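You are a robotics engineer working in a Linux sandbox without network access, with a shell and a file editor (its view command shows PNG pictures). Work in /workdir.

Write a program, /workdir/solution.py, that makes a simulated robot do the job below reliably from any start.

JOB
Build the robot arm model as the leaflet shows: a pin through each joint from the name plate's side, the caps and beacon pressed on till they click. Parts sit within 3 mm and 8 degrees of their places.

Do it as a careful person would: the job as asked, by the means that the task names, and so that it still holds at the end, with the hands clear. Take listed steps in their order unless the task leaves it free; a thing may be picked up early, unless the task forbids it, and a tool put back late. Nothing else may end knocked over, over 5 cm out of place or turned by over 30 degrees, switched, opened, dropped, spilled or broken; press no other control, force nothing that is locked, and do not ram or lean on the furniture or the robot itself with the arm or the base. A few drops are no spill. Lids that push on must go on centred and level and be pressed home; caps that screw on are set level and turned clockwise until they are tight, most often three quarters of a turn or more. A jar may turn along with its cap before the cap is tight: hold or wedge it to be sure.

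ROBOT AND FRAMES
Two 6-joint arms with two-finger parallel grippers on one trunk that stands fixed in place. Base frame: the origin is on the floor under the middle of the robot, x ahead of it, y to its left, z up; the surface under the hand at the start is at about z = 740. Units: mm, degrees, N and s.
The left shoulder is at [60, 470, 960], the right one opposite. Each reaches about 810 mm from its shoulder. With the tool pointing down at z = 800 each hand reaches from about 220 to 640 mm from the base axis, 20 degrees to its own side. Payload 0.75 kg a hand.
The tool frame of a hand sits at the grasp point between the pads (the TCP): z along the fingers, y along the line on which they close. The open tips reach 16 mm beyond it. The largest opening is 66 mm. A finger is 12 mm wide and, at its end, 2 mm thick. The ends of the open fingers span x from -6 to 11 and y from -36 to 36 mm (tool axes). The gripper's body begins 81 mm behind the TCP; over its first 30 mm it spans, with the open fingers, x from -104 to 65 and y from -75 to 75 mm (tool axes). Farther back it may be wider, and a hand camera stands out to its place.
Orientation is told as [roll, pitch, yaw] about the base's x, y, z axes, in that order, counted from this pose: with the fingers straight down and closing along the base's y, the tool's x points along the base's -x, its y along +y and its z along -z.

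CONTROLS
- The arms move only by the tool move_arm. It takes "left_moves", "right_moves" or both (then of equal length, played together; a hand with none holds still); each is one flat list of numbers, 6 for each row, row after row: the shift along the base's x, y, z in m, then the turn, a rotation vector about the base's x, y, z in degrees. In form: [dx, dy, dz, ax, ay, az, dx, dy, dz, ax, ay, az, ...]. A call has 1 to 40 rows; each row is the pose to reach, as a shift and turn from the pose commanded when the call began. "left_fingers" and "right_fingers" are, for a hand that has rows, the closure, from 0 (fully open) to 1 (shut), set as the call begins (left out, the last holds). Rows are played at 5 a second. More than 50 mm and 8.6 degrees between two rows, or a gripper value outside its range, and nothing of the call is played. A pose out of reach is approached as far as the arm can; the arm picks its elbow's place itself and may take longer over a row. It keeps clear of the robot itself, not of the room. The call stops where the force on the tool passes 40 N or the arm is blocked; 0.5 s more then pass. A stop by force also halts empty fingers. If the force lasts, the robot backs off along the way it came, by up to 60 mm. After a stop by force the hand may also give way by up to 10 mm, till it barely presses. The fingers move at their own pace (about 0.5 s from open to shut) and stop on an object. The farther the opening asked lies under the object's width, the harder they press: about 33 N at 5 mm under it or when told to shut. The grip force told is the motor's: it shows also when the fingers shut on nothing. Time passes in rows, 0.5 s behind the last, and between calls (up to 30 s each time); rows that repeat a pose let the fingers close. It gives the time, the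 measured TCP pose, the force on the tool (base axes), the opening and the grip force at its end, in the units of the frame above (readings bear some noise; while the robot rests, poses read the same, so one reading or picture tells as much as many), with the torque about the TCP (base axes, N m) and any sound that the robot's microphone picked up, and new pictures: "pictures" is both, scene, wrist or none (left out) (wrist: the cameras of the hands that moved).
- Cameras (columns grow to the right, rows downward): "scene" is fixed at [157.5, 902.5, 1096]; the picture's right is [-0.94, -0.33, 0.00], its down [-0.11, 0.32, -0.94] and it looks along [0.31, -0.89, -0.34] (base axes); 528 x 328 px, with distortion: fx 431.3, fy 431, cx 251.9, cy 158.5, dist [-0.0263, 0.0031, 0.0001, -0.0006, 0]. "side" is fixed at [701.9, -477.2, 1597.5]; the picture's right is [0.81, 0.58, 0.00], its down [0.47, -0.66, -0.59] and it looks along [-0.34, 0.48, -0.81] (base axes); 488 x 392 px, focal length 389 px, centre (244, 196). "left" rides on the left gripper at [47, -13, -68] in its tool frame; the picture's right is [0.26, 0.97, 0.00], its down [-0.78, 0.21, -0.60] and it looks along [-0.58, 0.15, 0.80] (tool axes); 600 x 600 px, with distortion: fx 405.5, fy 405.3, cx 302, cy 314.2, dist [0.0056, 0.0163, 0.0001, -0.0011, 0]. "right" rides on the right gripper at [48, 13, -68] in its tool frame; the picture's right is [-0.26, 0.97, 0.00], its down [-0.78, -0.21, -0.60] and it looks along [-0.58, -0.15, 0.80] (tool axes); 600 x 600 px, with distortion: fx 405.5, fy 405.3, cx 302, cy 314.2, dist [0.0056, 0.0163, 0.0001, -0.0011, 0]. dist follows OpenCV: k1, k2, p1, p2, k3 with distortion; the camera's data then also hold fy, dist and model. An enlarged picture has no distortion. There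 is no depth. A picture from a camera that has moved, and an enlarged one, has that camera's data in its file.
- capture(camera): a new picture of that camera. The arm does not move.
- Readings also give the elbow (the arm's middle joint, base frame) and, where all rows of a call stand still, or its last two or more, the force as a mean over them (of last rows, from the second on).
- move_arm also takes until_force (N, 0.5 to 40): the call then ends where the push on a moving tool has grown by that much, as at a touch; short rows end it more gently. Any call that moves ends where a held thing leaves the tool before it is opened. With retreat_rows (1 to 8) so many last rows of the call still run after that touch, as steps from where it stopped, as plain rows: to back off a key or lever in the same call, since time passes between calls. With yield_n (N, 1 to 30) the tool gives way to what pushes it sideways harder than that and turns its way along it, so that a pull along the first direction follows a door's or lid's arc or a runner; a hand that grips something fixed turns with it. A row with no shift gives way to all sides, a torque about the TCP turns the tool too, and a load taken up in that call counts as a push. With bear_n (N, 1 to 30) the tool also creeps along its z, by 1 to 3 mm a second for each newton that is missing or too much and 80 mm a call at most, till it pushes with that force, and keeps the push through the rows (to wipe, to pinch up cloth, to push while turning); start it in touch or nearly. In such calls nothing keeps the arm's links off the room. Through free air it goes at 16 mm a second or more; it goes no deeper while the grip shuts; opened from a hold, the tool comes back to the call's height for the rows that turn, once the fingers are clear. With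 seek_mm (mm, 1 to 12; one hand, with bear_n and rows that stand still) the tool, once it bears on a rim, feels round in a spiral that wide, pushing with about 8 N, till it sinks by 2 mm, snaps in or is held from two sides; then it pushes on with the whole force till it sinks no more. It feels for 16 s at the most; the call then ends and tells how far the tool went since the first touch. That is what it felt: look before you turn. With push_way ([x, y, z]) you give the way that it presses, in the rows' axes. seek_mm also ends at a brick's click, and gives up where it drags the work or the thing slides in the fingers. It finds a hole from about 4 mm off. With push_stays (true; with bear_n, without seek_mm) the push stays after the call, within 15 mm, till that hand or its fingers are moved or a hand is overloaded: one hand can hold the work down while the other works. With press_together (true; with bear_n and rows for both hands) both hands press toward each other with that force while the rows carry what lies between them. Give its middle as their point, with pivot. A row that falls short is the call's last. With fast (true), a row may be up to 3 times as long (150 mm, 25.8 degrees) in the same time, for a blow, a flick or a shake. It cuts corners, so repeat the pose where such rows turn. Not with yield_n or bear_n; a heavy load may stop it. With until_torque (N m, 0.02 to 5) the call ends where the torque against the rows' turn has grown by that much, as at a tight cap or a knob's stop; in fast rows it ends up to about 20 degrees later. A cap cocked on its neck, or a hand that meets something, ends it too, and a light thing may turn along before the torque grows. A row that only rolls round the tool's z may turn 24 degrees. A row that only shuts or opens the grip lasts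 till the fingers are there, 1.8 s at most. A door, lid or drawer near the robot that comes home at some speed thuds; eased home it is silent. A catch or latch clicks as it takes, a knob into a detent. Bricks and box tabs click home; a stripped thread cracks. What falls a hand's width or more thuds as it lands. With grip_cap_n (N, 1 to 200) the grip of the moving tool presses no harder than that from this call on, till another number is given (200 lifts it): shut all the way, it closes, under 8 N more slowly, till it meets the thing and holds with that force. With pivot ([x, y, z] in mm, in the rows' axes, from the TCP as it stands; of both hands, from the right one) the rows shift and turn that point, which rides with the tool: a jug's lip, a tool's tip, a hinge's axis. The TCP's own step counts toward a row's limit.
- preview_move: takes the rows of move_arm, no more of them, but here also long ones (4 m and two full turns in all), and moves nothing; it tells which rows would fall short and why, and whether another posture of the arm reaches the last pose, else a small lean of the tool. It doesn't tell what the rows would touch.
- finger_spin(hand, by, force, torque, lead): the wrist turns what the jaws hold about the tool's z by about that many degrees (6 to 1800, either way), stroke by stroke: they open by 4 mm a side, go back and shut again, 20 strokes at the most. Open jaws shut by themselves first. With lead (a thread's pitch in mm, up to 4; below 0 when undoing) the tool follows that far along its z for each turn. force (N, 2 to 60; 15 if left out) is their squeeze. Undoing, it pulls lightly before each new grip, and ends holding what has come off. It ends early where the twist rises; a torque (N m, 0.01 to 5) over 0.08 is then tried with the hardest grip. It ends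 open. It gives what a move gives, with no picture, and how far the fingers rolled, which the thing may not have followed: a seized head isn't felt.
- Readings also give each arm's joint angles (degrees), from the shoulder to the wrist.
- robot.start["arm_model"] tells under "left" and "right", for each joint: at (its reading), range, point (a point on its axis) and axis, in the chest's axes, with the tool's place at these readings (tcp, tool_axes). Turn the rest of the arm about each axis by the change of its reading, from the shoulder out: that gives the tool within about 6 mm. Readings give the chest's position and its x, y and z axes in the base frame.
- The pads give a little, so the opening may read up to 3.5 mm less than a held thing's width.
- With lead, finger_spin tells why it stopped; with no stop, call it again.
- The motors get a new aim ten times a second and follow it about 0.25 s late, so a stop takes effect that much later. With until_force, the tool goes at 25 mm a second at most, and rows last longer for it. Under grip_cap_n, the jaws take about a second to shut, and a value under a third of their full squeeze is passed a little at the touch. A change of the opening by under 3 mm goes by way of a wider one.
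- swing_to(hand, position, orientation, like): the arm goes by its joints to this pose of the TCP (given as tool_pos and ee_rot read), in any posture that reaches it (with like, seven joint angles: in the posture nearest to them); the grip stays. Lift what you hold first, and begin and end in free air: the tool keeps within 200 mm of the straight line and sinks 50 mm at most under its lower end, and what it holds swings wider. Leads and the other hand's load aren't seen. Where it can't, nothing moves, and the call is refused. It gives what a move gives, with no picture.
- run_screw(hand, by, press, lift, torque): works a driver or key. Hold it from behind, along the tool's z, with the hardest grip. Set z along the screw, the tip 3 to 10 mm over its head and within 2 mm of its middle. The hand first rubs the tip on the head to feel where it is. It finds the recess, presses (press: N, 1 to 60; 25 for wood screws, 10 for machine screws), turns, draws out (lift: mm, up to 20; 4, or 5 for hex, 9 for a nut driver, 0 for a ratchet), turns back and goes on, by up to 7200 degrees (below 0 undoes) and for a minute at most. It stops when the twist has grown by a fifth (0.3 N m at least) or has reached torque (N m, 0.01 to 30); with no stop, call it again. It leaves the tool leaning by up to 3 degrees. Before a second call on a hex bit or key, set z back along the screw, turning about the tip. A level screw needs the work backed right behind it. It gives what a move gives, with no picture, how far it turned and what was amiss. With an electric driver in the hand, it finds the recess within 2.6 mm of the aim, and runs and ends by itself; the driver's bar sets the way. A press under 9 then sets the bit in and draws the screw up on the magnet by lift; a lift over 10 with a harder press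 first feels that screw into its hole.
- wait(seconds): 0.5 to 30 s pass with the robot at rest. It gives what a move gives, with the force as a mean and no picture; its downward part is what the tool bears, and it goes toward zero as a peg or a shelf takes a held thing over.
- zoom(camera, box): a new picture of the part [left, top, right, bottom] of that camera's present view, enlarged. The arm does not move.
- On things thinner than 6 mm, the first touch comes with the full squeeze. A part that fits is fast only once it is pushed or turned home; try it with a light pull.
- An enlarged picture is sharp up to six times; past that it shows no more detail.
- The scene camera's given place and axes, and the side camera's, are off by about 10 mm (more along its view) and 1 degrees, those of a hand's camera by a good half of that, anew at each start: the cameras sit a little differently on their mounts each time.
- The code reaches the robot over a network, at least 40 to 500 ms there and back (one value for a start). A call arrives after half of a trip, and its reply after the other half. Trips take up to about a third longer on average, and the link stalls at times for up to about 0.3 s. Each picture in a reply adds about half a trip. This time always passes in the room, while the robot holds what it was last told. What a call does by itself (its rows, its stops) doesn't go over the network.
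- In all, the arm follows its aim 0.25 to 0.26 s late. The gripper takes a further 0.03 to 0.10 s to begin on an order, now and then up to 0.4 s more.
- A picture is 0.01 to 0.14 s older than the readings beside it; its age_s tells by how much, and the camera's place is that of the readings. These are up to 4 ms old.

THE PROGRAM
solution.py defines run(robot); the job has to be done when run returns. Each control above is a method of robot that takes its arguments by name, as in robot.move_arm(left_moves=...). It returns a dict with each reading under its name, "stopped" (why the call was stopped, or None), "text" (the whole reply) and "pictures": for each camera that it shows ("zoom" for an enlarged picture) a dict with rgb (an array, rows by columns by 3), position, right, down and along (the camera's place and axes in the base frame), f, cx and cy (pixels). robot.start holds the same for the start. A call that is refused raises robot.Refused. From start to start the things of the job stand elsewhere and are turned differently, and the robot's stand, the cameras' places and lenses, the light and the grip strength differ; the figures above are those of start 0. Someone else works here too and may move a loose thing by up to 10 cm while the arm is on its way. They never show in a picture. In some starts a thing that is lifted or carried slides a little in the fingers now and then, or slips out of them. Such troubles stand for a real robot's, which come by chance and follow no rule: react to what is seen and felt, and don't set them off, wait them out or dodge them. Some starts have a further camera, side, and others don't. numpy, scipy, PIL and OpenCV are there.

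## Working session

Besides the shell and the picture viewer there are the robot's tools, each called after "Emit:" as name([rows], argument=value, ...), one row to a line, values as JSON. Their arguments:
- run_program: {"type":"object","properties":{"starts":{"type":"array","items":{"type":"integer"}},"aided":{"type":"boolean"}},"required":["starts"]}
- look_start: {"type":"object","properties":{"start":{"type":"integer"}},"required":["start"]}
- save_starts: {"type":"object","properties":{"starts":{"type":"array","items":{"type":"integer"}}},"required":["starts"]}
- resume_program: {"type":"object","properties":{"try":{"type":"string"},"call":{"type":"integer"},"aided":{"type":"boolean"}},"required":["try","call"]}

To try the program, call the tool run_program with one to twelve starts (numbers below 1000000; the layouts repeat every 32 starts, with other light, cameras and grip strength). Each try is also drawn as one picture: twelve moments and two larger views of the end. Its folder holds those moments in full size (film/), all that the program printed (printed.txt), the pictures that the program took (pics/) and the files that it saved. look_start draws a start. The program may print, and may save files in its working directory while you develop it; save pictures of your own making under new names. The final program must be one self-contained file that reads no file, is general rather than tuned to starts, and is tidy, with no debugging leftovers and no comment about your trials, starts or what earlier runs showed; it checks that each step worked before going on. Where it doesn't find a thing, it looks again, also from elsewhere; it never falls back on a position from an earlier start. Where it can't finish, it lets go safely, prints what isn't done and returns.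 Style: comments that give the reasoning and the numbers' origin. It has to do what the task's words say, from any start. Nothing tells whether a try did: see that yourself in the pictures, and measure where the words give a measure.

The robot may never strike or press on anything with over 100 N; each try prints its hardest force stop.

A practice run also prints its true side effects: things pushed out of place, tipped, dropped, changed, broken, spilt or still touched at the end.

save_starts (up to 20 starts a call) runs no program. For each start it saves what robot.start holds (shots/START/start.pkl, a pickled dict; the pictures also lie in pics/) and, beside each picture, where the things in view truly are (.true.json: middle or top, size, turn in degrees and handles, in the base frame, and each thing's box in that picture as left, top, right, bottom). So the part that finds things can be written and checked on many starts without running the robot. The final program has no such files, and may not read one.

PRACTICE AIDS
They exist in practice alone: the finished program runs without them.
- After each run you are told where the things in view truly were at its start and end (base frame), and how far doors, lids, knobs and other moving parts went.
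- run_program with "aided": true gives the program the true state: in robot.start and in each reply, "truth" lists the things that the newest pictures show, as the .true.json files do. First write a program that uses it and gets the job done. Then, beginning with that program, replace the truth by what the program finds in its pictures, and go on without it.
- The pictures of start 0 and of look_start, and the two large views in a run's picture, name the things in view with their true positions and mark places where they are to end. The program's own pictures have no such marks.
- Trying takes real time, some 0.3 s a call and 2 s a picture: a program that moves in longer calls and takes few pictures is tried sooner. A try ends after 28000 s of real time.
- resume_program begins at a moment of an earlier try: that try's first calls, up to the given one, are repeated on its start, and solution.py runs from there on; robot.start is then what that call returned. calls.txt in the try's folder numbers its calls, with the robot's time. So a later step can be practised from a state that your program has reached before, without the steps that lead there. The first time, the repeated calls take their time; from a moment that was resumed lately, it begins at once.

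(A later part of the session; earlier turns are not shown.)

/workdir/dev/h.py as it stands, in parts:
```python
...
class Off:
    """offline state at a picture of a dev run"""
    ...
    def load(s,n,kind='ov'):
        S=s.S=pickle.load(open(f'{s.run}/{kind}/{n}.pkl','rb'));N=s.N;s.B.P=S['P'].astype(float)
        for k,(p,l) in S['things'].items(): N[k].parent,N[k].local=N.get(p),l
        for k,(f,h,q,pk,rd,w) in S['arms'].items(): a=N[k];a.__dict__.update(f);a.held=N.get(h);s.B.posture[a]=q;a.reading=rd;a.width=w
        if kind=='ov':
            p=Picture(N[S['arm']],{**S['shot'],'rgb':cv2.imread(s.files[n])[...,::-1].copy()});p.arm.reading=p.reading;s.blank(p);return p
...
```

Emit:
run_program(starts=[11,12,13,14,15,16,17,18,19,20,21,22], aided=true)

```text
start 11: the program ran to its end; ended at 1610 s after 674 calls; force stops 0; side effects: none; picture: runs/036_start11/film.png
truly, at the start (base frame, mm): model base middle [564.0, -16.0, 760.0], turned 141.0 degrees; pale green base ring middle [677.0, 308.0, 745.0], turned -93.0 degrees; green shoulder middle [615.0, 187.0, 769.0], turned -88.0 degrees; model motor middle [649.0, -247.0, 754.0], turned 28.0 degrees; cream upper arm middle [606.0, 413.0, 747.0], turned 90.0 degrees; green forearm middle [306.0, 170.0, 761.0], turned -106.0 degrees; steel counterweight middle [572.0, -316.0, 747.0], turned 177.0 degrees; cream gripper head middle [483.0, 221.0, 759.0], turned 61.0 degrees; orange finger middle [485.0, 138.0, 774.0], turned -90.0 degrees; orange finger middle [538.0, 138.0, 774.0], turned -90.0 degrees; black joint pin middle [363.0, -191.0, 757.0], turned -74.0 degrees; black joint pin middle [376.0, -237.0, 757.0], turned -74.0 degrees; black joint pin middle [389.0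, -283.0, 757.0], turned -74.0 degrees; yellow cube middle [600.0, -213.0, 751.0], turned 127.0 degrees; green name plate middle [427.0, -329.0, 761.0], turned 16.0 degrees; blue pin cap middle [417.0, -176.0, 757.0], turned -74.0 degrees
truly, at the end (base frame, mm): model base middle [379.0, -9.0, 760.0], turned -107.0 degrees; pale green base ring middle [397.0, 21.0, 759.0], turned -80.0 degrees; green shoulder middle [401.0, 35.0, 793.0], turned -107.0 degrees; model motor middle [409.0, 61.0, 795.0], turned 104.0 degrees; cream upper arm middle [400.0, 30.0, 850.0], turned 73.0 degrees; green forearm middle [395.0, 15.0, 895.0], turned -107.0 degrees; steel counterweight middle [412.0, 73.0, 921.0], turned 146.0 degrees; cream gripper head middle [371.0, -68.0, 889.0], turned -107.0 degrees; orange finger middle [369.0, -74.0, 882.0], turned -107.0 degrees; orange finger middle [363.0, -95.0, 880.0], turned -107.0 degrees; black joint pin middle [377.0, -45.0, 887.0], turned -107.0 degrees; black joint pin middle [401.0, 39.0, 896.0], turned -107.0 degrees; black joint pin middle [396.0, 22.0, 803.0], turned -107.0 degrees; yellow cube middle [365.0, -82.0, 765.0], turned 72.0 degrees; green name plate middle [334.0, -23.0, 769.0], turned 73.0 degrees; blue pin cap middle [396.0, -51.0, 887.0], turned -107.0 degrees

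start 12: the program ran to its end; ended at 1657 s after 746 calls; force stops 0; side effects: none; picture: runs/036_start12/film.png
truly, at the start (base frame, mm): model base middle [492.0, -112.0, 760.0], turned -144.0 degrees; pale green base ring middle [536.0, 378.0, 745.0], turned 100.0 degrees; green shoulder middle [357.0, 180.0, 769.0], turned -51.0 degrees; model motor middle [335.0, -339.0, 754.0], turned 99.0 degrees; cream upper arm middle [327.0, 51.0, 747.0], turned -86.0 degrees; green forearm middle [428.0, 292.0, 753.0], turned 87.0 degrees; steel counterweight middle [703.0, -460.0, 747.0], turned -172.0 degrees; cream gripper head middle [665.0, 241.0, 753.0], turned -51.0 degrees; orange finger middle [499.0, 40.0, 774.0], turned -92.0 degrees; orange finger middle [552.0, 38.0, 774.0], turned -92.0 degrees; black joint pin middle [448.0, -292.0, 757.0], turned -90.0 degrees; black joint pin middle [448.0, -340.0, 757.0], turned -90.0 degrees; black joint pin middle [447.0, -388.0, 757.0], turned -90.0 degrees; yellow cube middle [587.0, -308.0, 751.0], turned 19.0 degrees; green name plate middle [471.0, -442.0, 761.0], turned 0.0 degrees; blue pin cap middle [504.0, -292.0, 757.0], turned -90.0 degrees
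truly, at the end (base frame, mm): model base middle [366.0, -31.0, 760.0], turned -91.0 degrees; pale green base ring middle [374.0, 3.0, 759.0], turned 15.0 degrees; green shoulder middle [375.0, 17.0, 793.0], turned -92.0 degrees; model motor middle [376.0, 44.0, 795.0], turned 87.0 degrees; cream upper arm middle [375.0, 12.0, 850.0], turned -92.0 degrees; green forearm middle [374.0, -3.0, 895.0], turned -92.0 degrees; steel counterweight middle [377.0, 56.0, 921.0], turned -112.0 degrees; cream gripper head middle [371.0, -89.0, 889.0], turned -92.0 degrees; orange finger middle [370.0, -96.0, 882.0], turned -92.0 degrees; orange finger middle [369.0, -118.0, 880.0], turned -92.0 degrees; black joint pin middle [370.0, -66.0, 887.0], turned -92.0 degrees; black joint pin middle [374.0, 21.0, 896.0], turned -92.0 degrees; black joint pin middle [373.0, 3.0, 803.0], turned -92.0 degrees; yellow cube middle [372.0, -105.0, 765.0], turned -91.0 degrees; green name plate middle [327.0, -57.0, 769.0], turned 89.0 degrees; blue pin cap middle [391.0, -67.0, 887.0], turned -92.0 degrees

start 13: the program ran to its end; ended at 1377 s after 687 calls; force stops 0; side effects: none; picture: runs/036_start13/film.png
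truly, at the start (base frame, mm): model base middle [422.0, -54.0, 760.0], turned 163.0 degrees; pale green base ring middle [601.0, 62.0, 745.0], turned -94.0 degrees; green shoulder middle [588.0, 155.0, 769.0], turned -108.0 degrees; model motor middle [563.0, -199.0, 754.0], turned -43.0 degrees; cream upper arm middle [377.0, 329.0, 753.0], turned 104.0 degrees; green forearm middle [464.0, 384.0, 763.0], turned -99.0 degrees; steel counterweight middle [373.0, -201.0, 747.0], turned 150.0 degrees; cream gripper head middle [626.0, 357.0, 753.0], turned 96.0 degrees; orange finger middle [444.0, 131.0, 774.0], turned -84.0 degrees; orange finger middle [497.0, 137.0, 774.0], turned -84.0 degrees; black joint pin middle [427.0, -305.0, 757.0], turned -100.0 degrees; black joint pin middle [419.0, -353.0, 757.0], turned -100.0 degrees; black joint pin middle [410.0, -400.0, 757.0], turned -100.0 degrees; yellow cube middle [568.0, -92.0, 751.0], turned -38.0 degrees; green name plate middle [424.0, -457.0, 761.0], turned -10.0 degrees; blue pin cap middle [483.0, -316.0, 757.0], turned -100.0 degrees
truly, at the end (base frame, mm): model base middle [364.0, -27.0, 760.0], turned -101.0 degrees; pale green base ring middle [379.0, 6.0, 759.0], turned -119.0 degrees; green shoulder middle [381.0, 20.0, 793.0], turned -100.0 degrees; model motor middle [386.0, 46.0, 795.0], turned 122.0 degrees; cream upper arm middle [380.0, 15.0, 850.0], turned -100.0 degrees; green forearm middle [378.0, -1.0, 895.0], turned -100.0 degrees; steel counterweight middle [388.0, 58.0, 921.0], turned -88.0 degrees; cream gripper head middle [363.0, -85.0, 889.0], turned -100.0 degrees; orange finger middle [362.0, -92.0, 882.0], turned -100.0 degrees; orange finger middle [358.0, -113.0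, 880.0], turned -100.0 degrees; black joint pin middle [366.0, -63.0, 887.0], turned -100.0 degrees; black joint pin middle [381.0, 24.0, 896.0], turned -100.0 degrees; black joint pin middle [377.0, 6.0, 803.0], turned -100.0 degrees; yellow cube middle [357.0, -101.0, 765.0], turned 79.0 degrees; green name plate middle [322.0, -46.0, 769.0], turned 78.0 degrees; blue pin cap middle [386.0, -66.0, 887.0], turned -100.0 degrees

start 14: the program ran to its end; ended at 1633 s after 780 calls; force stops 0; side effects: none; picture: runs/036_start14/film.png
truly, at the start (base frame, mm): model base middle [477.0, -50.0, 760.0], turned -76.0 degrees; pale green base ring middle [644.0, 260.0, 745.0], turned 156.0 degrees; green shoulder middle [608.0, 2.0, 769.0], turned -1.0 degrees; model motor middle [329.0, -95.0, 754.0], turned 96.0 degrees; cream upper arm middle [724.0, 348.0, 747.0], turned 78.0 degrees; green forearm middle [395.0, 243.0, 764.0], turned 159.0 degrees; steel counterweight middle [648.0, -222.0, 747.0], turned -167.0 degrees; cream gripper head middle [643.0, 184.0, 753.0], turned 95.0 degrees; orange finger middle [443.0, 117.0, 774.0], turned -93.0 degrees; orange finger middle [496.0, 114.0, 774.0], turned -93.0 degrees; black joint pin middle [467.0, -226.0, 757.0], turned -93.0 degrees; black joint pin middle [464.0, -274.0, 757.0], turned -93.0 degrees; black joint pin middle [461.0, -322.0, 757.0], turned -93.0 degrees; yellow cube middle [295.0, -258.0, 751.0], turned 164.0 degrees; green name plate middle [482.0, -377.0, 761.0], turned -3.0 degrees; blue pin cap middle [523.0, -229.0, 757.0], turned -93.0 degrees
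truly, at the end (base frame, mm): model base middle [368.0, -32.0, 760.0], turned -99.0 degrees; pale green base ring middle [382.0, 1.0, 759.0], turned 123.0 degrees; green shoulder middle [383.0, 15.0, 793.0], turned -98.0 degrees; model motor middle [387.0, 42.0, 795.0], turned -43.0 degrees; cream upper arm middle [383.0, 10.0, 850.0], turned -98.0 degrees; green forearm middle [381.0, -6.0, 895.0], turned -98.0 degrees; steel counterweight middle [389.0, 54.0, 921.0], turned -139.0 degrees; cream gripper head middle [369.0, -91.0, 889.0], turned -98.0 degrees; orange finger middle [369.0, -98.0, 882.0], turned -98.0 degrees; orange finger middle [366.0, -119.0, 880.0], turned -98.0 degrees; black joint pin middle [371.0, -68.0, 887.0], turned -98.0 degrees; black joint pin middle [383.0, 19.0, 896.0], turned -98.0 degrees; black joint pin middle [380.0, 1.0, 803.0], turned -98.0 degrees; yellow cube middle [365.0, -106.0, 765.0], turned 171.0 degrees; green name plate middle [327.0, -53.0, 769.0], turned -99.0 degrees; blue pin cap middle [392.0, -71.0, 887.0], turned -98.0 degrees

start 15: the program ran to its end; ended at 1757 s after 745 calls; force stops 0; side effects: none; picture: runs/036_start15/film.png
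truly, at the start (base frame, mm): model base middle [391.0, -22.0, 760.0], turned 126.0 degrees; pale green base ring middle [582.0, 100.0, 745.0], turned -151.0 degrees; green shoulder middle [725.0, 321.0, 769.0], turned -162.0 degrees; model motor middle [590.0, -325.0, 754.0], turned 34.0 degrees; cream upper arm middle [302.0, 338.0, 747.0], turned -135.0 degrees; green forearm middle [635.0, 86.0, 753.0], turned 69.0 degrees; steel counterweight middle [362.0, -255.0, 747.0], turned 24.0 degrees; cream gripper head middle [372.0, 330.0, 764.0], turned 21.0 degrees; orange finger middle [405.0, 156.0, 774.0], turned -105.0 degrees; orange finger middle [456.0, 142.0, 774.0], turned -105.0 degrees; black joint pin middle [446.0, -213.0, 757.0], turned -92.0 degrees; black joint pin middle [444.0, -261.0, 757.0], turned -92.0 degrees; black joint pin middle [443.0, -309.0, 757.0], turned -92.0 degrees; yellow cube middle [566.0, -9.0, 751.0], turned -15.0 degrees; green name plate middle [466.0, -364.0, 761.0], turned -2.0 degrees; blue pin cap middle [502.0, -215.0, 757.0], turned -92.0 degrees
truly, at the end (base frame, mm): model base middle [371.0, -21.0, 760.0], turned -102.0 degrees; pale green base ring middle [386.0, 12.0, 759.0], turned 110.0 degrees; green shoulder middle [389.0, 25.0, 793.0], turned -101.0 degrees; model motor middle [394.0, 52.0, 795.0], turned -167.0 degrees; cream upper arm middle [388.0, 20.0, 850.0], turned -101.0 degrees; green forearm middle [385.0, 5.0, 895.0], turned -101.0 degrees; steel counterweight middle [397.0, 64.0, 921.0], turned -2.0 degrees; cream gripper head middle [369.0, -80.0, 889.0], turned -101.0 degrees; orange finger middle [368.0, -87.0, 882.0], turned -101.0 degrees; orange finger middle [364.0, -108.0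, 880.0], turned -101.0 degrees; black joint pin middle [372.0, -57.0, 887.0], turned -101.0 degrees; black joint pin middle [388.0, 29.0, 896.0], turned -101.0 degrees; black joint pin middle [385.0, 12.0, 803.0], turned -101.0 degrees; yellow cube middle [363.0, -95.0, 765.0], turned -12.0 degrees; green name plate middle [328.0, -39.0, 769.0], turned 78.0 degrees; blue pin cap middle [393.0, -61.0, 887.0], turned -101.0 degrees

start 16: the program ran to its end; ended at 1506 s after 726 calls; force stops 0; side effects: none; picture: runs/036_start16/film.png
truly, at the start (base frame, mm): model base middle [491.0, -31.0, 760.0], turned -77.0 degrees; pale green base ring middle [687.0, 295.0, 745.0], turned -166.0 degrees; green shoulder middle [627.0, 102.0, 769.0], turned 69.0 degrees; model motor middle [360.0, -32.0, 754.0], turned 41.0 degrees; cream upper arm middle [379.0, 399.0, 747.0], turned 91.0 degrees; green forearm middle [562.0, 303.0, 765.0], turned 123.0 degrees; steel counterweight middle [637.0, -43.0, 747.0], turned -175.0 degrees; cream gripper head middle [647.0, -43.0, 756.0], turned -106.0 degrees; orange finger middle [485.0, 138.0, 774.0], turned -90.0 degrees; orange finger middle [538.0, 138.0, 774.0], turned -90.0 degrees; black joint pin middle [414.0, -242.0, 757.0], turned -79.0 degrees; black joint pin middle [424.0, -289.0, 757.0], turned -79.0 degrees; black joint pin middle [433.0, -336.0, 757.0], turned -79.0 degrees; yellow cube middle [625.0, -207.0, 751.0], turned -27.0 degrees; green name plate middle [468.0, -384.0, 761.0], turned 11.0 degrees; blue pin cap middle [470.0, -231.0, 757.0], turned -79.0 degrees
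truly, at the end (base frame, mm): model base middle [368.0, -19.0, 760.0], turned -100.0 degrees; pale green base ring middle [382.0, 15.0, 759.0], turned 112.0 degrees; green shoulder middle [384.0, 28.0, 793.0], turned -99.0 degrees; model motor middle [388.0, 55.0, 795.0], turned -165.0 degrees; cream upper arm middle [383.0, 23.0, 850.0], turned 81.0 degrees; green forearm middle [381.0, 8.0, 895.0], turned -99.0 degrees; steel counterweight middle [390.0, 67.0, 921.0], turned -138.0 degrees; cream gripper head middle [369.0, -77.0, 889.0], turned -99.0 degrees; orange finger middle [368.0, -84.0, 882.0], turned -99.0 degrees; orange finger middle [365.0, -106.0, 880.0], turned -99.0 degrees; black joint pin middle [371.0, -55.0, 887.0], turned -99.0 degrees; black joint pin middle [384.0, 32.0, 896.0], turned -99.0 degrees; black joint pin middle [380.0, 15.0, 803.0], turned -98.0 degrees; yellow cube middle [363.0, -93.0, 765.0], turned 80.0 degrees; green name plate middle [326.0, -38.0, 769.0], turned 80.0 degrees; blue pin cap middle [391.0, -58.0, 887.0], turned -99.0 degrees

start 17: the program ran to its end; ended at 1769 s after 719 calls; force stops 0; side effects: none; picture: runs/036_start17/film.png
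truly, at the start (base frame, mm): model base middle [579.0, -10.0, 760.0], turned -142.0 degrees; pale green base ring middle [668.0, 290.0, 745.0], turned -127.0 degrees; green shoulder middle [385.0, -84.0, 769.0], turned -113.0 degrees; model motor middle [646.0, -292.0, 754.0], turned -45.0 degrees; cream upper arm middle [310.0, 264.0, 747.0], turned 52.0 degrees; green forearm middle [647.0, 244.0, 756.0], turned 45.0 degrees; steel counterweight middle [599.0, -222.0, 747.0], turned -125.0 degrees; cream gripper head middle [479.0, 222.0, 759.0], turned -109.0 degrees; orange finger middle [485.0, 138.0, 774.0], turned -90.0 degrees; orange finger middle [538.0, 138.0, 774.0], turned -90.0 degrees; black joint pin middle [420.0, -229.0, 757.0], turned -85.0 degrees; black joint pin middle [425.0, -277.0, 757.0], turned -85.0 degrees; black joint pin middle [429.0, -325.0, 757.0], turned -85.0 degrees; yellow cube middle [471.0, -144.0, 751.0], turned 61.0 degrees; green name plate middle [459.0, -377.0, 761.0], turned 5.0 degrees; blue pin cap middle [477.0, -224.0, 757.0], turned -85.0 degrees
truly, at the end (base frame, mm): model base middle [375.0, -19.0, 760.0], turned -102.0 degrees; pale green base ring middle [390.0, 14.0, 759.0], turned 71.0 degrees; green shoulder middle [393.0, 27.0, 793.0], turned -101.0 degrees; model motor middle [398.0, 54.0, 795.0], turned 52.0 degrees; cream upper arm middle [392.0, 22.0, 850.0], turned 79.0 degrees; green forearm middle [390.0, 7.0, 895.0], turned -101.0 degrees; steel counterweight middle [401.0, 66.0, 921.0], turned -135.0 degrees; cream gripper head middle [373.0, -78.0, 889.0], turned -101.0 degrees; orange finger middle [372.0, -85.0, 882.0], turned -102.0 degrees; orange finger middle [368.0, -106.0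, 880.0], turned -101.0 degrees; black joint pin middle [377.0, -55.0, 887.0], turned -101.0 degrees; black joint pin middle [393.0, 31.0, 896.0], turned -101.0 degrees; black joint pin middle [389.0, 14.0, 803.0], turned -101.0 degrees; yellow cube middle [368.0, -93.0, 765.0], turned 168.0 degrees; green name plate middle [332.0, -38.0, 769.0], turned 78.0 degrees; blue pin cap middle [397.0, -59.0, 887.0], turned -101.0 degrees

start 18: the program ran to its end; ended at 1567 s after 735 calls; force stops 0; side effects: none; picture: runs/036_start18/film.png
truly, at the start (base frame, mm): model base middle [500.0, -30.0, 760.0], turned -87.0 degrees; pale green base ring middle [679.0, 273.0, 745.0], turned -140.0 degrees; green shoulder middle [625.0, 172.0, 769.0], turned 7.0 degrees; model motor middle [696.0, -308.0, 754.0], turned 156.0 degrees; cream upper arm middle [487.0, 324.0, 753.0], turned -2.0 degrees; green forearm middle [702.0, 366.0, 761.0], turned 12.0 degrees; steel counterweight middle [608.0, 0.0, 747.0], turned -63.0 degrees; cream gripper head middle [377.0, 66.0, 753.0], turned 70.0 degrees; orange finger middle [459.0, 150.0, 774.0], turned -93.0 degrees; orange finger middle [512.0, 147.0, 774.0], turned -93.0 degrees; black joint pin middle [509.0, -200.0, 757.0], turned -92.0 degrees; black joint pin middle [508.0, -248.0, 757.0], turned -92.0 degrees; black joint pin middle [506.0, -296.0, 757.0], turned -92.0 degrees; yellow cube middle [393.0, -195.0, 751.0], turned 129.0 degrees; green name plate middle [528.0, -351.0, 761.0], turned -2.0 degrees; blue pin cap middle [566.0, -202.0, 757.0], turned -92.0 degrees
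truly, at the end (base frame, mm): model base middle [387.0, -33.0, 760.0], turned -101.0 degrees; pale green base ring middle [402.0, 0.0, 759.0], turned -122.0 degrees; green shoulder middle [404.0, 14.0, 793.0], turned -100.0 degrees; model motor middle [409.0, 40.0, 795.0], turned -133.0 degrees; cream upper arm middle [403.0, 9.0, 850.0], turned -100.0 degrees; green forearm middle [401.0, -6.0, 895.0], turned -100.0 degrees; steel counterweight middle [411.0, 52.0, 921.0], turned -10.0 degrees; cream gripper head middle [385.0, -91.0, 889.0], turned -100.0 degrees; orange finger middle [384.0, -98.0, 882.0], turned -101.0 degrees; orange finger middle [381.0, -120.0, 880.0], turned -100.0 degrees; black joint pin middle [389.0, -68.0, 887.0], turned -100.0 degrees; black joint pin middle [404.0, 18.0, 896.0], turned -100.0 degrees; black joint pin middle [400.0, 0.0, 803.0], turned -100.0 degrees; yellow cube middle [380.0, -106.0, 765.0], turned -101.0 degrees; green name plate middle [345.0, -51.0, 769.0], turned 78.0 degrees; blue pin cap middle [409.0, -72.0, 887.0], turned -100.0 degrees

start 19: the program ran to its end; ended at 1364 s after 627 calls; force stops 0; side effects: none; picture: runs/036_start19/film.png
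truly, at the start (base frame, mm): model base middle [435.0, -41.0, 760.0], turned -6.0 degrees; pale green base ring middle [640.0, 190.0, 745.0], turned -122.0 degrees; green shoulder middle [595.0, -189.0, 769.0], turned 91.0 degrees; model motor middle [717.0, -366.0, 754.0], turned -148.0 degrees; cream upper arm middle [651.0, 303.0, 747.0], turned -47.0 degrees; green forearm middle [401.0, 363.0, 761.0], turned 4.0 degrees; steel counterweight middle [674.0, -509.0, 747.0], turned -95.0 degrees; cream gripper head middle [711.0, 167.0, 753.0], turned 22.0 degrees; orange finger middle [471.0, 75.0, 774.0], turned -90.0 degrees; orange finger middle [524.0, 75.0, 774.0], turned -90.0 degrees; black joint pin middle [416.0, -198.0, 757.0], turned -97.0 degrees; black joint pin middle [410.0, -246.0, 757.0], turned -97.0 degrees; black joint pin middle [404.0, -293.0, 757.0], turned -97.0 degrees; yellow cube middle [668.0, -145.0, 751.0], turned 175.0 degrees; green name plate middle [421.0, -350.0, 761.0], turned -7.0 degrees; blue pin cap middle [472.0, -205.0, 757.0], turned -97.0 degrees
truly, at the end (base frame, mm): model base middle [356.0, -29.0, 760.0], turned -78.0 degrees; pale green base ring middle [356.0, 8.0, 759.0], turned 159.0 degrees; green shoulder middle [354.0, 21.0, 793.0], turned -77.0 degrees; model motor middle [348.0, 47.0, 795.0], turned -62.0 degrees; cream upper arm middle [355.0, 16.0, 850.0], turned 103.0 degrees; green forearm middle [359.0, 1.0, 895.0], turned -77.0 degrees; steel counterweight middle [345.0, 60.0, 921.0], turned 40.0 degrees; cream gripper head middle [378.0, -83.0, 889.0], turned -77.0 degrees; orange finger middle [380.0, -89.0, 882.0], turned -77.0 degrees; orange finger middle [385.0, -111.0, 880.0], turned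 -77.0 degrees; black joint pin middle [372.0, -61.0, 887.0], turned -77.0 degrees; black joint pin middle [352.0, 24.0, 896.0], turned -77.0 degrees; black joint pin middle [356.0, 7.0, 803.0], turned -77.0 degrees; yellow cube middle [379.0, -100.0, 765.0], turned 102.0 degrees; green name plate middle [421.0, -350.0, 761.0], turned -7.0 degrees; blue pin cap middle [392.0, -56.0, 887.0], turned -77.0 degrees
                          ^^^^^^^^^^^^^^^^^^^^^^^^^^^^^^
RuntimeError: dev stop

start 20: the program ran to its end; ended at 1732 s after 742 calls; force stops 0; side effects: none; picture: runs/036_start20/film.png
truly, at the start (base frame, mm): model base middle [346.0, -78.0, 760.0], turned 175.0 degrees; pale green base ring middle [687.0, 355.0, 745.0], turned -17.0 degrees; green shoulder middle [630.0, 108.0, 769.0], turned -119.0 degrees; model motor middle [576.0, -476.0, 754.0], turned 25.0 degrees; cream upper arm middle [637.0, 228.0, 747.0], turned 172.0 degrees; green forearm middle [382.0, 209.0, 763.0], turned 9.0 degrees; steel counterweight middle [641.0, -279.0, 747.0], turned -174.0 degrees; cream gripper head middle [372.0, 77.0, 753.0], turned -89.0 degrees; orange finger middle [476.0, 116.0, 774.0], turned -91.0 degrees; orange finger middle [529.0, 115.0, 774.0], turned -91.0 degrees; black joint pin middle [361.0, -269.0, 757.0], turned -62.0 degrees; black joint pin middle [383.0, -312.0, 757.0], turned -62.0 degrees; black joint pin middle [405.0, -355.0, 757.0], turned -62.0 degrees; yellow cube middle [558.0, -62.0, 751.0], turned -144.0 degrees; green name plate middle [452.0, -391.0, 761.0], turned 28.0 degrees; blue pin cap middle [411.0, -243.0, 757.0], turned -62.0 degrees
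truly, at the end (base frame, mm): model base middle [368.0, -30.0, 760.0], turned -102.0 degrees; pale green base ring middle [383.0, 3.0, 759.0], turned -119.0 degrees; green shoulder middle [385.0, 16.0, 793.0], turned -101.0 degrees; model motor middle [391.0, 43.0, 795.0], turned -95.0 degrees; cream upper arm middle [384.0, 11.0, 850.0], turned -101.0 degrees; green forearm middle [382.0, -4.0, 895.0], turned -101.0 degrees; steel counterweight middle [393.0, 55.0, 921.0], turned -147.0 degrees; cream gripper head middle [366.0, -89.0, 889.0], turned -101.0 degrees; orange finger middle [365.0, -95.0, 882.0], turned -101.0 degrees; orange finger middle [361.0, -117.0, 880.0], turned -102.0 degrees; black joint pin middle [369.0, -66.0, 887.0], turned -101.0 degrees; black joint pin middle [385.0, 20.0, 896.0], turned -101.0 degrees; black joint pin middle [381.0, 3.0, 803.0], turned -101.0 degrees; yellow cube middle [360.0, -104.0, 765.0], turned 168.0 degrees; green name plate middle [325.0, -48.0, 769.0], turned 78.0 degrees; blue pin cap middle [389.0, -70.0, 887.0], turned -101.0 degrees

start 21: the program ran to its end; ended at 509 s after 230 calls; force stops 0; side effects: none; picture: runs/036_start21/film.png
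truly, at the start (base frame, mm): model base middle [409.0, 9.0, 760.0], turned 13.0 degrees; pale green base ring middle [651.0, 288.0, 745.0], turned 145.0 degrees; green shoulder middle [620.0, -2.0, 769.0], turned 22.0 degrees; model motor middle [483.0, -140.0, 754.0], turned 59.0 degrees; cream upper arm middle [637.0, 103.0, 747.0], turned 158.0 degrees; green forearm middle [295.0, 250.0, 761.0], turned 81.0 degrees; steel counterweight middle [569.0, -187.0, 747.0], turned 43.0 degrees; cream gripper head middle [634.0, 208.0, 753.0], turned 10.0 degrees; orange finger middle [475.0, 162.0, 774.0], turned -88.0 degrees; orange finger middle [528.0, 163.0, 774.0], turned -88.0 degrees; black joint pin middle [431.0, -222.0, 757.0], turned -83.0 degrees; black joint pin middle [437.0, -270.0, 757.0], turned -83.0 degrees; black joint pin middle [443.0, -317.0, 757.0], turned -83.0 degrees; yellow cube middle [633.0, -243.0, 751.0], turned 7.0 degrees; green name plate middle [474.0, -368.0, 761.0], turned 7.0 degrees; blue pin cap middle [487.0, -215.0, 757.0], turned -83.0 degrees
truly, at the end (base frame, mm): model base middle [373.0, -15.0, 760.0], turned -99.0 degrees; pale green base ring middle [386.0, 18.0, 759.0], turned 110.0 degrees; green shoulder middle [388.0, 32.0, 793.0], turned -99.0 degrees; model motor middle [393.0, 59.0, 795.0], turned -9.0 degrees; cream upper arm middle [637.0, 103.0, 747.0], turned 158.0 degrees; green forearm middle [295.0, 250.0, 761.0], turned 81.0 degrees; steel counterweight middle [569.0, -187.0, 747.0], turned 43.0 degrees; cream gripper head middle [634.0, 208.0, 753.0], turned 10.0 degrees; orange finger middle [475.0, 162.0, 774.0], turned -88.0 degrees; orange finger middle [528.0, 163.0, 774.0], turned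 -88.0 degrees; black joint pin middle [431.0, -222.0, 757.0], turned -83.0 degrees; black joint pin middle [437.0, -270.0, 757.0], turned -83.0 degrees; black joint pin middle [443.0, -317.0, 757.0], turned -83.0 degrees; yellow cube middle [370.0, -90.0, 765.0], turned -9.0 degrees; green name plate middle [474.0, -368.0, 761.0], turned 7.0 degrees; blue pin cap middle [487.0, -215.0, 757.0], turned -83.0 degrees
                          ^^^^^^^^^^^^^^^^^^^^^^^^^^^^^^
RuntimeError: dev stop

start 22: the program ran to its end; ended at 1503 s after 690 calls; force stops 0; side effects: none; picture: runs/036_start22/film.png
truly, at the start (base frame, mm): model base middle [443.0, -66.0, 760.0], turned -174.0 degrees; pale green base ring middle [705.0, 380.0, 745.0], turned 76.0 degrees; green shoulder middle [624.0, -9.0, 769.0], turned 37.0 degrees; model motor middle [725.0, -278.0, 754.0], turned -167.0 degrees; cream upper arm middle [443.0, 423.0, 747.0], turned 82.0 degrees; green forearm middle [297.0, 189.0, 755.0], turned -138.0 degrees; steel counterweight middle [464.0, -466.0, 747.0], turned 177.0 degrees; cream gripper head middle [620.0, 160.0, 753.0], turned -53.0 degrees; orange finger middle [442.0, 115.0, 774.0], turned -69.0 degrees; orange finger middle [492.0, 135.0, 774.0], turned -69.0 degrees; black joint pin middle [482.0, -223.0, 757.0], turned -117.0 degrees; black joint pin middle [460.0, -266.0, 757.0], turned -117.0 degrees; black joint pin middle [438.0, -309.0, 757.0], turned -117.0 degrees; yellow cube middle [588.0, -465.0, 751.0], turned 31.0 degrees; green name plate middle [436.0, -368.0, 761.0], turned -27.0 degrees; blue pin cap middle [532.0, -249.0, 757.0], turned -117.0 degrees
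truly, at the end (base frame, mm): model base middle [379.0, -49.0, 760.0], turned -101.0 degrees; pale green base ring middle [393.0, -16.0, 759.0], turned -23.0 degrees; green shoulder middle [397.0, -3.0, 793.0], turned -100.0 degrees; model motor middle [401.0, 23.0, 795.0], turned -98.0 degrees; cream upper arm middle [396.0, -8.0, 850.0], turned 80.0 degrees; green forearm middle [393.0, -23.0, 895.0], turned -100.0 degrees; steel counterweight middle [404.0, 36.0, 921.0], turned -21.0 degrees; cream gripper head middle [378.0, -108.0, 889.0], turned -100.0 degrees; orange finger middle [377.0, -115.0, 882.0], turned -100.0 degrees; orange finger middle [373.0, -136.0, 880.0], turned 80.0 degrees; black joint pin middle [381.0, -85.0, 887.0], turned -100.0 degrees; black joint pin middle [396.0, 1.0, 896.0], turned -100.0 degrees; black joint pin middle [393.0, -16.0, 803.0], turned -100.0 degrees; yellow cube middle [374.0, -123.0, 765.0], turned -11.0 degrees; green name plate middle [337.0, -68.0, 769.0], turned -101.0 degrees; blue pin cap middle [401.0, -89.0, 887.0], turned -100.0 degrees
```

```bash
cd /workdir; dev/sm 036 | cut -c1-420
```

```text
== 036_start11 662 1570s CHECKPOINT base cpu 159 1
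625 STUCK;
== 036_start12 734 1616s CHECKPOINT base cpu 239 1
40 aside upper arm left 0.0;365 STUCK;380 STUCK;697 beacon does not sit right;
== 036_start13 675 1338s CHECKPOINT base cpu 140 1
271 STUCK;309 left arm was stopped: stopped in row 12 (left hand): the held thin;322 left arm was stopped: stopped in row 12 (left hand): the held thin;
== 036_start14 768 1596s CHECKPOINT base cpu 179 1
40 aside motor right 0.0;138 aside shoulder right 12;216 upper arm is not where it was;295 STUCK;313 STUCK;499 STUCK;
== 036_start15 733 1718s CHECKPOINT base cpu 185 1
182 aside gripper head left 0.0;321 aside forearm left 12;696 STUCK;
== 036_start16 714 1470s CHECKPOINT base cpu 155 1
40 aside motor right 0.0;42 motor is not where it was;437 aside gripper head right 12;470 STUCK;
== 036_start17 707 1727s CHECKPOINT base cpu 163 1
40 aside shoulder right 0.0;101 aside forearm left 0.0;
== 036_start18 723 1531s CHECKPOINT base cpu 189 1
40 aside gripper head left 0.0;255 STUCK;276 STUCK;680 STUCK;
== 036_start19 627 1364s CHECKPOINT beacon shaken cpu 309 1
100 aside cube right 12;437 aside gripper head left 12;627 no hand can slide the base;627 no hand can slide the base;627 no hand can slide the base;627 no hand can slide the base;627 no hand can slide the base;627 no hand can slide the base;627 no hand can slide the base;627 no hand can slide the base;    if s.shakes > MAXSHAKE or s.px.n > MAXCALL or os.path.exists('/wor;RuntimeError: dev stop;
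== 036_start20 730 1693s CHECKPOINT base cpu 179 1
40 aside gripper head left 0.0;59 base is not where it was;164 aside shoulder left 12;233 aside upper arm left 12;684 STUCK;693 STUCK;
== 036_start21 230 508s CHECKPOINT upper arm shaken cpu 95 1
195 no hand gets at the upper arm;200 no hand gets at the upper arm;205 no hand gets at the upper arm;210 no hand gets at the upper arm;215 no hand gets at the upper arm;220 no hand gets at the upper arm;225 no hand gets at the upper arm;230 no hand gets at the upper arm;    if s.shakes > MAXSHAKE or s.px.n > MAXCALL or os.path.exists('/wor;RuntimeError: dev stop;
== 036_start22 679 1467s CHECKPOINT base cpu 174 1
```

```bash
cd /workdir && dev/lc 036_start19 600 640 | cut -c1-200 | head -30; grep -E "base way|drag" runs/036_start19/log.txt | cut -c1-200 | head; dev/lc 036_start21 180 206 | cut -c1-200; grep found runs/036_start21/log.txt; dev/lc 036_start13 295 345 | cut -c1-260; grep -E "^(307|308|309|320|321|322) " runs/036_start13/replies.txt | cut -c1-900
```

```text
600 at [1.8 0.6 38.4] [-0.3 -1.1 -0.1] [0.9 -1.5 2.5]|603 at [-1.2 0.6 23.] [-0.1 0.4 0.2] [0.9 -1.1 2.]|606 at [-1. 0.4 8.9] [-0.1 0.7 0.1] [2.4 -3.1 2.4]|609 stray gripper head 42 [1. -0.2 0.4 -0.4 
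40 56s base way [354.3 -28.7] -79.2 []
48 91s drag 16 [ 3.4 -0.8  0.1  0.1  0.1  0.3] [ 7.5  9.  -2.5] 19.7
50 93s drag 20 [ 4.2 -0.8  0.   0.1  0.1  0.3] [ 7.2  6.9 -2.6] 19.7
52 96s drag 40 [ 4.  -0.4  0.1  0.   0.1  0.7] [-0.3 -4.6  4.1] 19.7
54 99s drag 48 [ 0.7 -0.2  0.  -0.   0.1  0.4] [-4.9 -9.1  0.5] 19.7
56 102s drag 56 [-0.8 -0.9  0.  -0.1  0.   0.6] [-5.2 -8.1  1.7] 19.7
58 104s drag 60 [-0.1 -0.9  0.  -0.   0.   1.1] [-5.5 -9.1  1.6] 19.7
619 1296s base way [354.9 -30.4] -81.6 []
627 1364s base way [356. -50.] -84.4 []
627 1364s base way [355.7 -49.7] -84.3 []
181 at [-0.2 -0.1 4.3] [0. 0.4 0.] [2.4 2.5 1.9]|184 at [-0. -0.1 0.4] [-0.2 -0.1 -0.] [6.6 10.2 -2.4]|189 sits motor [0.1 0.2 0.3 -0.3 -0.7 -0.]|189 plan upper arm [] []|189 locate upper arm|195 plan
40 59s found finger tray 68 (array([474., 255., 770.]), array([-0.,  0.,  1.]))
40 59s found pin tray 61 (array([ 461., -291.,  748.]), array([-0., -0.,  1.]))
40 59s found shoulder 77 (array([619.,  -2., 769.]), array([-0.,  0.,  1.]))
40 59s found forearm 73 (array([292., 251., 761.]), array([ 0.2, -0. ,  1. ]))
40 59s found upper arm 79 (array([638., 104., 747.]), array([0., 1., 0.]))
40 59s found gripper head 64 (array([632., 208., 753.]), array([-0.3, -0. ,  0.9]))
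40 59s found ring 80 (array([649., 288., 745.]), array([ 0., -0.,  1.]))
40 59s found cube 86 (array([ 631., -244.,  751.]), array([-0., -0.,  1.]))
40 59s found beacon 87 (array([ 535., -123.,  754.]), array([ 0., -0.,  1.]))
40 59s found motor 80 (array([ 481., -140.,  755.]), array([-0., -0.,  1.]))
40 59s found counterweight 82 (array([ 567., -188.,  747.]), array([-0., -0.,  1.]))
295 pinched 45.4|295 pressed shoulder cap 1|298 plan forearm [0.4] [('left', 26.8, 24, 11)]|306 grip forearm [0.3 0.5 -0.2 0. 0.2 -0.3] 26.1|309 TROUBLE the left arm was stopped: stopped in row 12 (left hand): the held thing left the tool; the commanded pose i
307 move_arm {'left_moves': 12} t: 593.6 | left_tool_pos: [466.7, 402.5, 825.4] | left_ee_rot: [-2.2, -24.9, -99.0] | left_contact_force: [-1.9, 0.1, 0.7] | left_torque: [0.02, -0.09, 0.02] | left_width: 0.0 | left_grip_force: 26.3 | left_joint angles: [-1.9, 28.4, 0.0, 100.7, 27.5, 61.2, -117.0] | right_tool_pos: [276.4, -447.4, 1080.5] | right_ee_rot: [0.7, 1.0, -0.1] | right_contact_force: [-1.1, 0.0, -1.3] | right_torque: [-0.02, -0.12, -0.02] | right_width: 65.4 | right_grip_force: 0.1 | right_joint angles: [5.2, -26.1, 0.0, 111.4, 0.7, 95.6, 5.3] | left joints allow a turn about the tool's z of: [50.0, -290.0] | stopped in row 12 (left hand): the held thing left the tool; the commanded pose is now the measured one
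308 swing_to {'hand': 'left', 'position': 0, 'orientation': 0, 'like': 1} t: 594.4 | left_tool_pos: [466.8, 402.5, 825.5] | left_ee_rot: [-2.2, -24.9, -99.0] | left_contact_force: [0.0, 0.6, -0.4] | left_torque: [-0.05, 0.05, 0.0] | left_width: 0.0 | left_grip_force: 25.7 | left_joint angles: [-1.9, 28.4, 0.0, 100.7, 27.5, 61.2, -117.0] | right_tool_pos: [276.4, -447.4, 1080.5] | right_ee_rot: [0.7, 1.0, -0.1] | right_contact_force: [0.5, 1.1, -0.7] | right_torque: [0.01, -0.1, 0.01] | right_width: 65.4 | right_grip_force: 0.0 | right_joint angles: [5.2, -26.1, 0.0, 111.4, 0.7, 95.6, 5.3]
309 swing_to {'hand': 'right', 'position': 0, 'orientation': 0, 'like': 1} t: 595.1 | left_tool_pos: [466.9, 402.5, 825.5] | left_ee_rot: [-2.2, -24.9, -99.0] | left_contact_force: [-0.2, -1.0, -0.3] | left_torque: [-0.05, 0.01, 0.04] | left_width: 0.0 | left_grip_force: 25.6 | left_joint angles: [-1.9, 28.4, 0.0, 100.7, 27.5, 61.2, -117.0] | right_tool_pos: [276.4, -447.5, 1080.5] | right_ee_rot: [0.7, 1.0, -0.1] | right_contact_force: [0.7, 0.3, 0.7] | right_torque: [-0.04, 0.03, -0.05] | right_width: 65.4 | right_grip_force: 0.1 | right_joint angles: [5.1, -26.1, 0.0, 111.4, 0.8, 95.6, 5.2]
320 move_arm {'left_moves': 12} t: 618.4 | left_tool_pos: [491.9, 373.8, 815.4] | left_ee_rot: [2.7, 9.9, 48.9] | left_contact_force: [-2.2, 0.2, -0.3] | left_torque: [-0.05, -0.17, 0.01] | left_width: 0.0 | left_grip_force: 26.4 | left_joint angles: [9.4, 33.9, 0.0, 89.3, 7.7, 64.7, 54.3] | right_tool_pos: [276.2, -447.9, 1081.0] | right_ee_rot: [0.8, 0.8, -0.1] | right_contact_force: [1.0, -0.4, 0.6] | right_torque: [-0.01, 0.1, 0.01] | right_width: 65.4 | right_grip_force: 0.0 | right_joint angles: [5.0, -26.2, 0.0, 111.4, 0.9, 95.6, 5.2] | left joints allow a turn about the tool's z of: [230.0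, -120.0] | stopped in row 12 (left hand): the held thing left the tool; the commanded pose is now the measured one
321 swing_to {'hand': 'left', 'position': 0, 'orientation': 0, 'like': 1} t: 619.1 | left_tool_pos: [491.7, 373.8, 815.4] | left_ee_rot: [2.8, 9.9, 48.9] | left_contact_force: [0.9, -0.9, 0.4] | left_torque: [0.06, 0.13, -0.02] | left_width: 0.0 | left_grip_force: 25.4 | left_joint angles: [9.4, 33.9, 0.0, 89.3, 7.7, 64.7, 54.3] | right_tool_pos: [276.2, -447.9, 1080.9] | right_ee_rot: [0.8, 0.8, -0.1] | right_contact_force: [0.9, -0.5, 1.0] | right_torque: [-0.05, 0.07, -0.04] | right_width: 65.4 | right_grip_force: 0.0 | right_joint angles: [5.0, -26.2, 0.0, 111.4, 0.9, 95.6, 5.2]
322 swing_to {'hand': 'right', 'position': 0, 'orientation': 0, 'like': 1} t: 619.9 | left_tool_pos: [491.7, 373.8, 815.5] | left_ee_rot: [2.8, 9.9, 48.9] | left_contact_force: [1.7, 0.2, 0.1] | left_torque: [0.09, 0.12, 0.0] | left_width: 0.0 | left_grip_force: 26.0 | left_joint angles: [9.4, 33.9, 0.0, 89.3, 7.7, 64.7, 54.3] | right_tool_pos: [276.2, -447.9, 1080.9] | right_ee_rot: [0.8, 0.8, -0.1] | right_contact_force: [-0.5, 0.5, -0.5] | right_torque: [0.0, -0.08, -0.03] | right_width: 65.4 | right_grip_force: 0.1 | right_joint angles: [5.0, -26.2, 0.0, 111.4, 0.9, 95.6, 5.2]
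```

```bash
cd /workdir && grep -v "   look" runs/036_start19/log.txt | sed -n '/^61[0-9] /,$p' | head -22 | cut -c1-170;  grep found runs/036_start19/log.txt | cut -c1-120; grep -v "   look" runs/036_start13/log.txt | awk '$1>=298 && $1<=340' | cut -c1-150; cd runs; python -c "
import cv2,numpy as np,glob
a=[cv2.imread(sorted(glob.glob(f'036_start{s}/film/*'))[-1]) for s in (19,21)]
print([x.shape for x in a], sorted(glob.glob('036_start19/film/*')))
"
```

```text
614 1256s sits outer finger [ 0.3 -0.1  0.8  0.3  1.2  0.1]
614 1256s CHECKPOINT beacon cpu 149
614 1256s plan beacon [] []
614 1256s locate beacon
619 1296s CHECKPOINT beacon cpu 176
619 1296s plan beacon [] []
619 1296s CHECKPOINT beacon cpu 203
619 1296s base way [354.9 -30.4] -81.6 []
619 1296s locate base
623 1330s CHECKPOINT beacon cpu 205
623 1330s plan beacon [] []
623 1330s locate beacon
627 1364s CHECKPOINT beacon cpu 231
627 1364s plan beacon [] []
627 1364s CHECKPOINT beacon cpu 256
627 1364s base way [356. -50.] -84.4 []
627 1364s TROUBLE no hand can slide the base
627 1364s CHECKPOINT beacon shaken cpu 263
627 1364s CHECKPOINT beacon cpu 263
627 1364s base way [355.7 -49.7] -84.3 []
627 1364s TROUBLE no hand can slide the base
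627 1364s CHECKPOINT beacon shaken cpu 270
40 56s found finger tray 67 (array([477., 169., 770.]), array([-0.,  0.,  1.]))
40 56s found pin tray 61 (array([ 431., -271.,  748.]), array([-0., -0.,  1.]))
40 56s found shoulder 79 (array([ 595., -190.,  769.]), array([-0.,  0.,  1.]))
40 56s found forearm 74 (array([401., 365., 761.]), array([ 0.2, -0. ,  1. ]))
40 56s found upper arm 70 (array([651., 302., 748.]), array([-0.2,  1. , -0. ]))
40 56s found gripper head 60 (array([710., 167., 753.]), array([-0.3, -0. ,  0.9]))
40 56s found ring 82 (array([640., 191., 745.]), array([ 0., -0.,  1.]))
40 56s found cube 78 (array([ 668., -146.,  751.]), array([ 0., -0.,  1.]))
40 56s found beacon 87 (array([ 614., -375.,  754.]), array([-0., -0.,  1.]))
40 56s found motor 88 (array([ 719., -369.,  754.]), array([-0., -0.,  1.]))
40 56s found counterweight 74 (array([ 672., -511.,  747.]), array([-0., -0.,  1.]))
298 573s CHECKPOINT forearm cpu 58
298 573s plan forearm [0.4] [('left', 26.8, 24, 11)]
306 591s grip forearm [ 0.3  0.5 -0.2  0.   0.2 -0.3] 26.1
309 595s TROUBLE the left arm was stopped: stopped in row 12 (left hand): the held thing left the tool; the commanded pose is now the measured one
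309 595s CHECKPOINT forearm shaken cpu 59
309 595s CHECKPOINT forearm cpu 59
309 595s locate forearm
313 602s found forearm [500. 383. 755.] [-0. -1. -0.]
313 602s CHECKPOINT forearm cpu 61
313 602s plan forearm [6.9] [('left', 19, 9, 86)]
319 615s grip forearm [ 0.   0.6 -0.4 -0.1 -0.2  0.1] 17.7
322 620s TROUBLE the left arm was stopped: stopped in row 12 (left hand): the held thing left the tool; the commanded pose is now the measured one
322 620s CHECKPOINT forearm shaken cpu 61
322 620s CHECKPOINT forearm cpu 61
322 620s locate forearm
326 626s found forearm [495. 376. 756.] [-0. -1.  0.]
326 626s CHECKPOINT forearm cpu 63
326 626s plan forearm [6.9] [('left', 19, 9, 86)]
333 639s grip forearm [ 0.5 -0.  -0.1 -0.  -0.2 -0.2] 18.2
339 658s at [-0.1  0.1 52. ] [-0.   0.3 -1.2] [-0.8  0.   1.3]
[(400, 640, 3), (400, 640, 3)] ['036_start19/film/00_0s.png', '036_start19/film/01_41s.png', '036_start19/film/02_99s.png', '036_start19/film/03_146s.png', '036_start19/film/04_220s.png', '036_start19/film/05_329s.png', '036_start19/film/06_458s.png', '036_start19/film/07_629s.png', '036_start19/film/08_864s.png', '036_start19/film/09_1014s.png', '036_start19/film/10_1186s.png', '036_start19/film/11_1364s.png']
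```

```bash
cd /workdir/dev && sed -n '/class Off/,$p' h.py | head -40; cat p10.py; cat > t1.py <<'EOF'
from h import *
o=Off('036_start19'); j=o.load(614,'ck')
j=o if j is None else j
print(type(j))
EOF
python t1.py
```

```text
class Off:
    """offline state at a picture of a dev run"""
    def __init__(s,run):
        s.run=glob.glob(f'/workdir/runs/{run}*')[0];s.kit=Kit();s.arms=[Arm('left'),Arm('right')]
        for a in s.arms: a.reading=np.array([0,0,90,0,60,0.])
        s.B=Belief(s.kit,s.arms);s.pl=Planner(s.kit,s.arms)
        s.ns=sorted(int(f.split('/')[-1][:-4]) for f in glob.glob(s.run+'/ov/*.pkl'))
        s.files=dict(zip(s.ns[::-1],sorted(glob.glob(s.run+'/pics/*_zoom.png'),key=lambda f:-int(f.split('/')[-1].split('_')[0]))))
        s.N={t.name:t for t in s.kit.things+s.arms+[a.jaws for a in s.arms]}
    def load(s,n,kind='ov'):
        S=s.S=pickle.load(open(f'{s.run}/{kind}/{n}.pkl','rb'));N=s.N;s.B.P=S['P'].astype(float)
        for k,(p,l) in S['things'].items(): N[k].parent,N[k].local=N.get(p),l
        for k,(f,h,q,pk,rd,w) in S['arms'].items(): a=N[k];a.__dict__.update(f);a.held=N.get(h);s.B.posture[a]=q;a.reading=rd;a.width=w
        if kind=='ov':
            p=Picture(N[S['arm']],{**S['shot'],'rgb':cv2.imread(s.files[n])[...,::-1].copy()});p.arm.reading=p.reading;s.blank(p);return p
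    def blank(s,p): p.blank_hands(s.arms[p.arm is s.arms[0]])
def sends(run):
    L=[]
    for r in sorted(glob.glob(f'/workdir/runs/{run}*/sends.pkl')):
        f=open(r,'rb')
        while True:
            try: L.append({**pickle.load(f),'run':r.split('/')[-2]})
            except EOFError: break
    return L
I=lambda v:(np.asarray(v)*100).round().astype(int)
from lay import *
from multiprocessing import Pool
kit=Kit();arms=[Arm('left'),Arm('right')];pl=Planner(kit,arms);W=pickle.load(open('ways.pkl','rb'))
sn=lambda t:''.join(w[:3] for w in t.name.split())
def ev(s):
    setup(kit,s);t0=time.process_time();path,bl=W[s];o=f'{s}'
    for b in kit.parts:
        if b.name in bl:
            pl.base_path=path[::3];legs=pl.way_aside(b);pl.base_path=[]
            if legs: b.local=legs[-1].station.pose
            else: o+=f' BLOCK {b.name}';b.local=None
    kit.base.local=path[-1]
    for t in kit.parts:
        if t.known and (len(sys.argv)<3 or sn(t) in sys.argv[2]):
          for k in range(3):
            for b in pl.lying_on(t):
                legs=pl.way_aside(b);o+=f' OFF{sn(b)}{len(legs)}';b.local=legs[-1].station.pose if legs else None
            legs=pl.way_to_seat(t);c=min(pl.cost)
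            if c>6 or len(legs)>1: o+=f" {sn(t)}:{''.join(l.arm.name[0]+'>'*(l.station is None) for l in legs)}{c:.0f}"
            if legs or t.parent: break
            legs=pl.way_aside(t)
            if not legs: o+='!!';break
            t.local=legs[-1].station.pose
        t.parent,t.local=t.mate,t.seat
    print(o,f'{time.process_time()-t0:.0f}s',flush=True)
if __name__=='__main__':
  for t in kit.parts: grasps(t)
  print('grasps',time.process_time())
  with Pool(2) as p: p.map(ev,eval(sys.argv[1]),1)
<class 'f_job.Off'>
```

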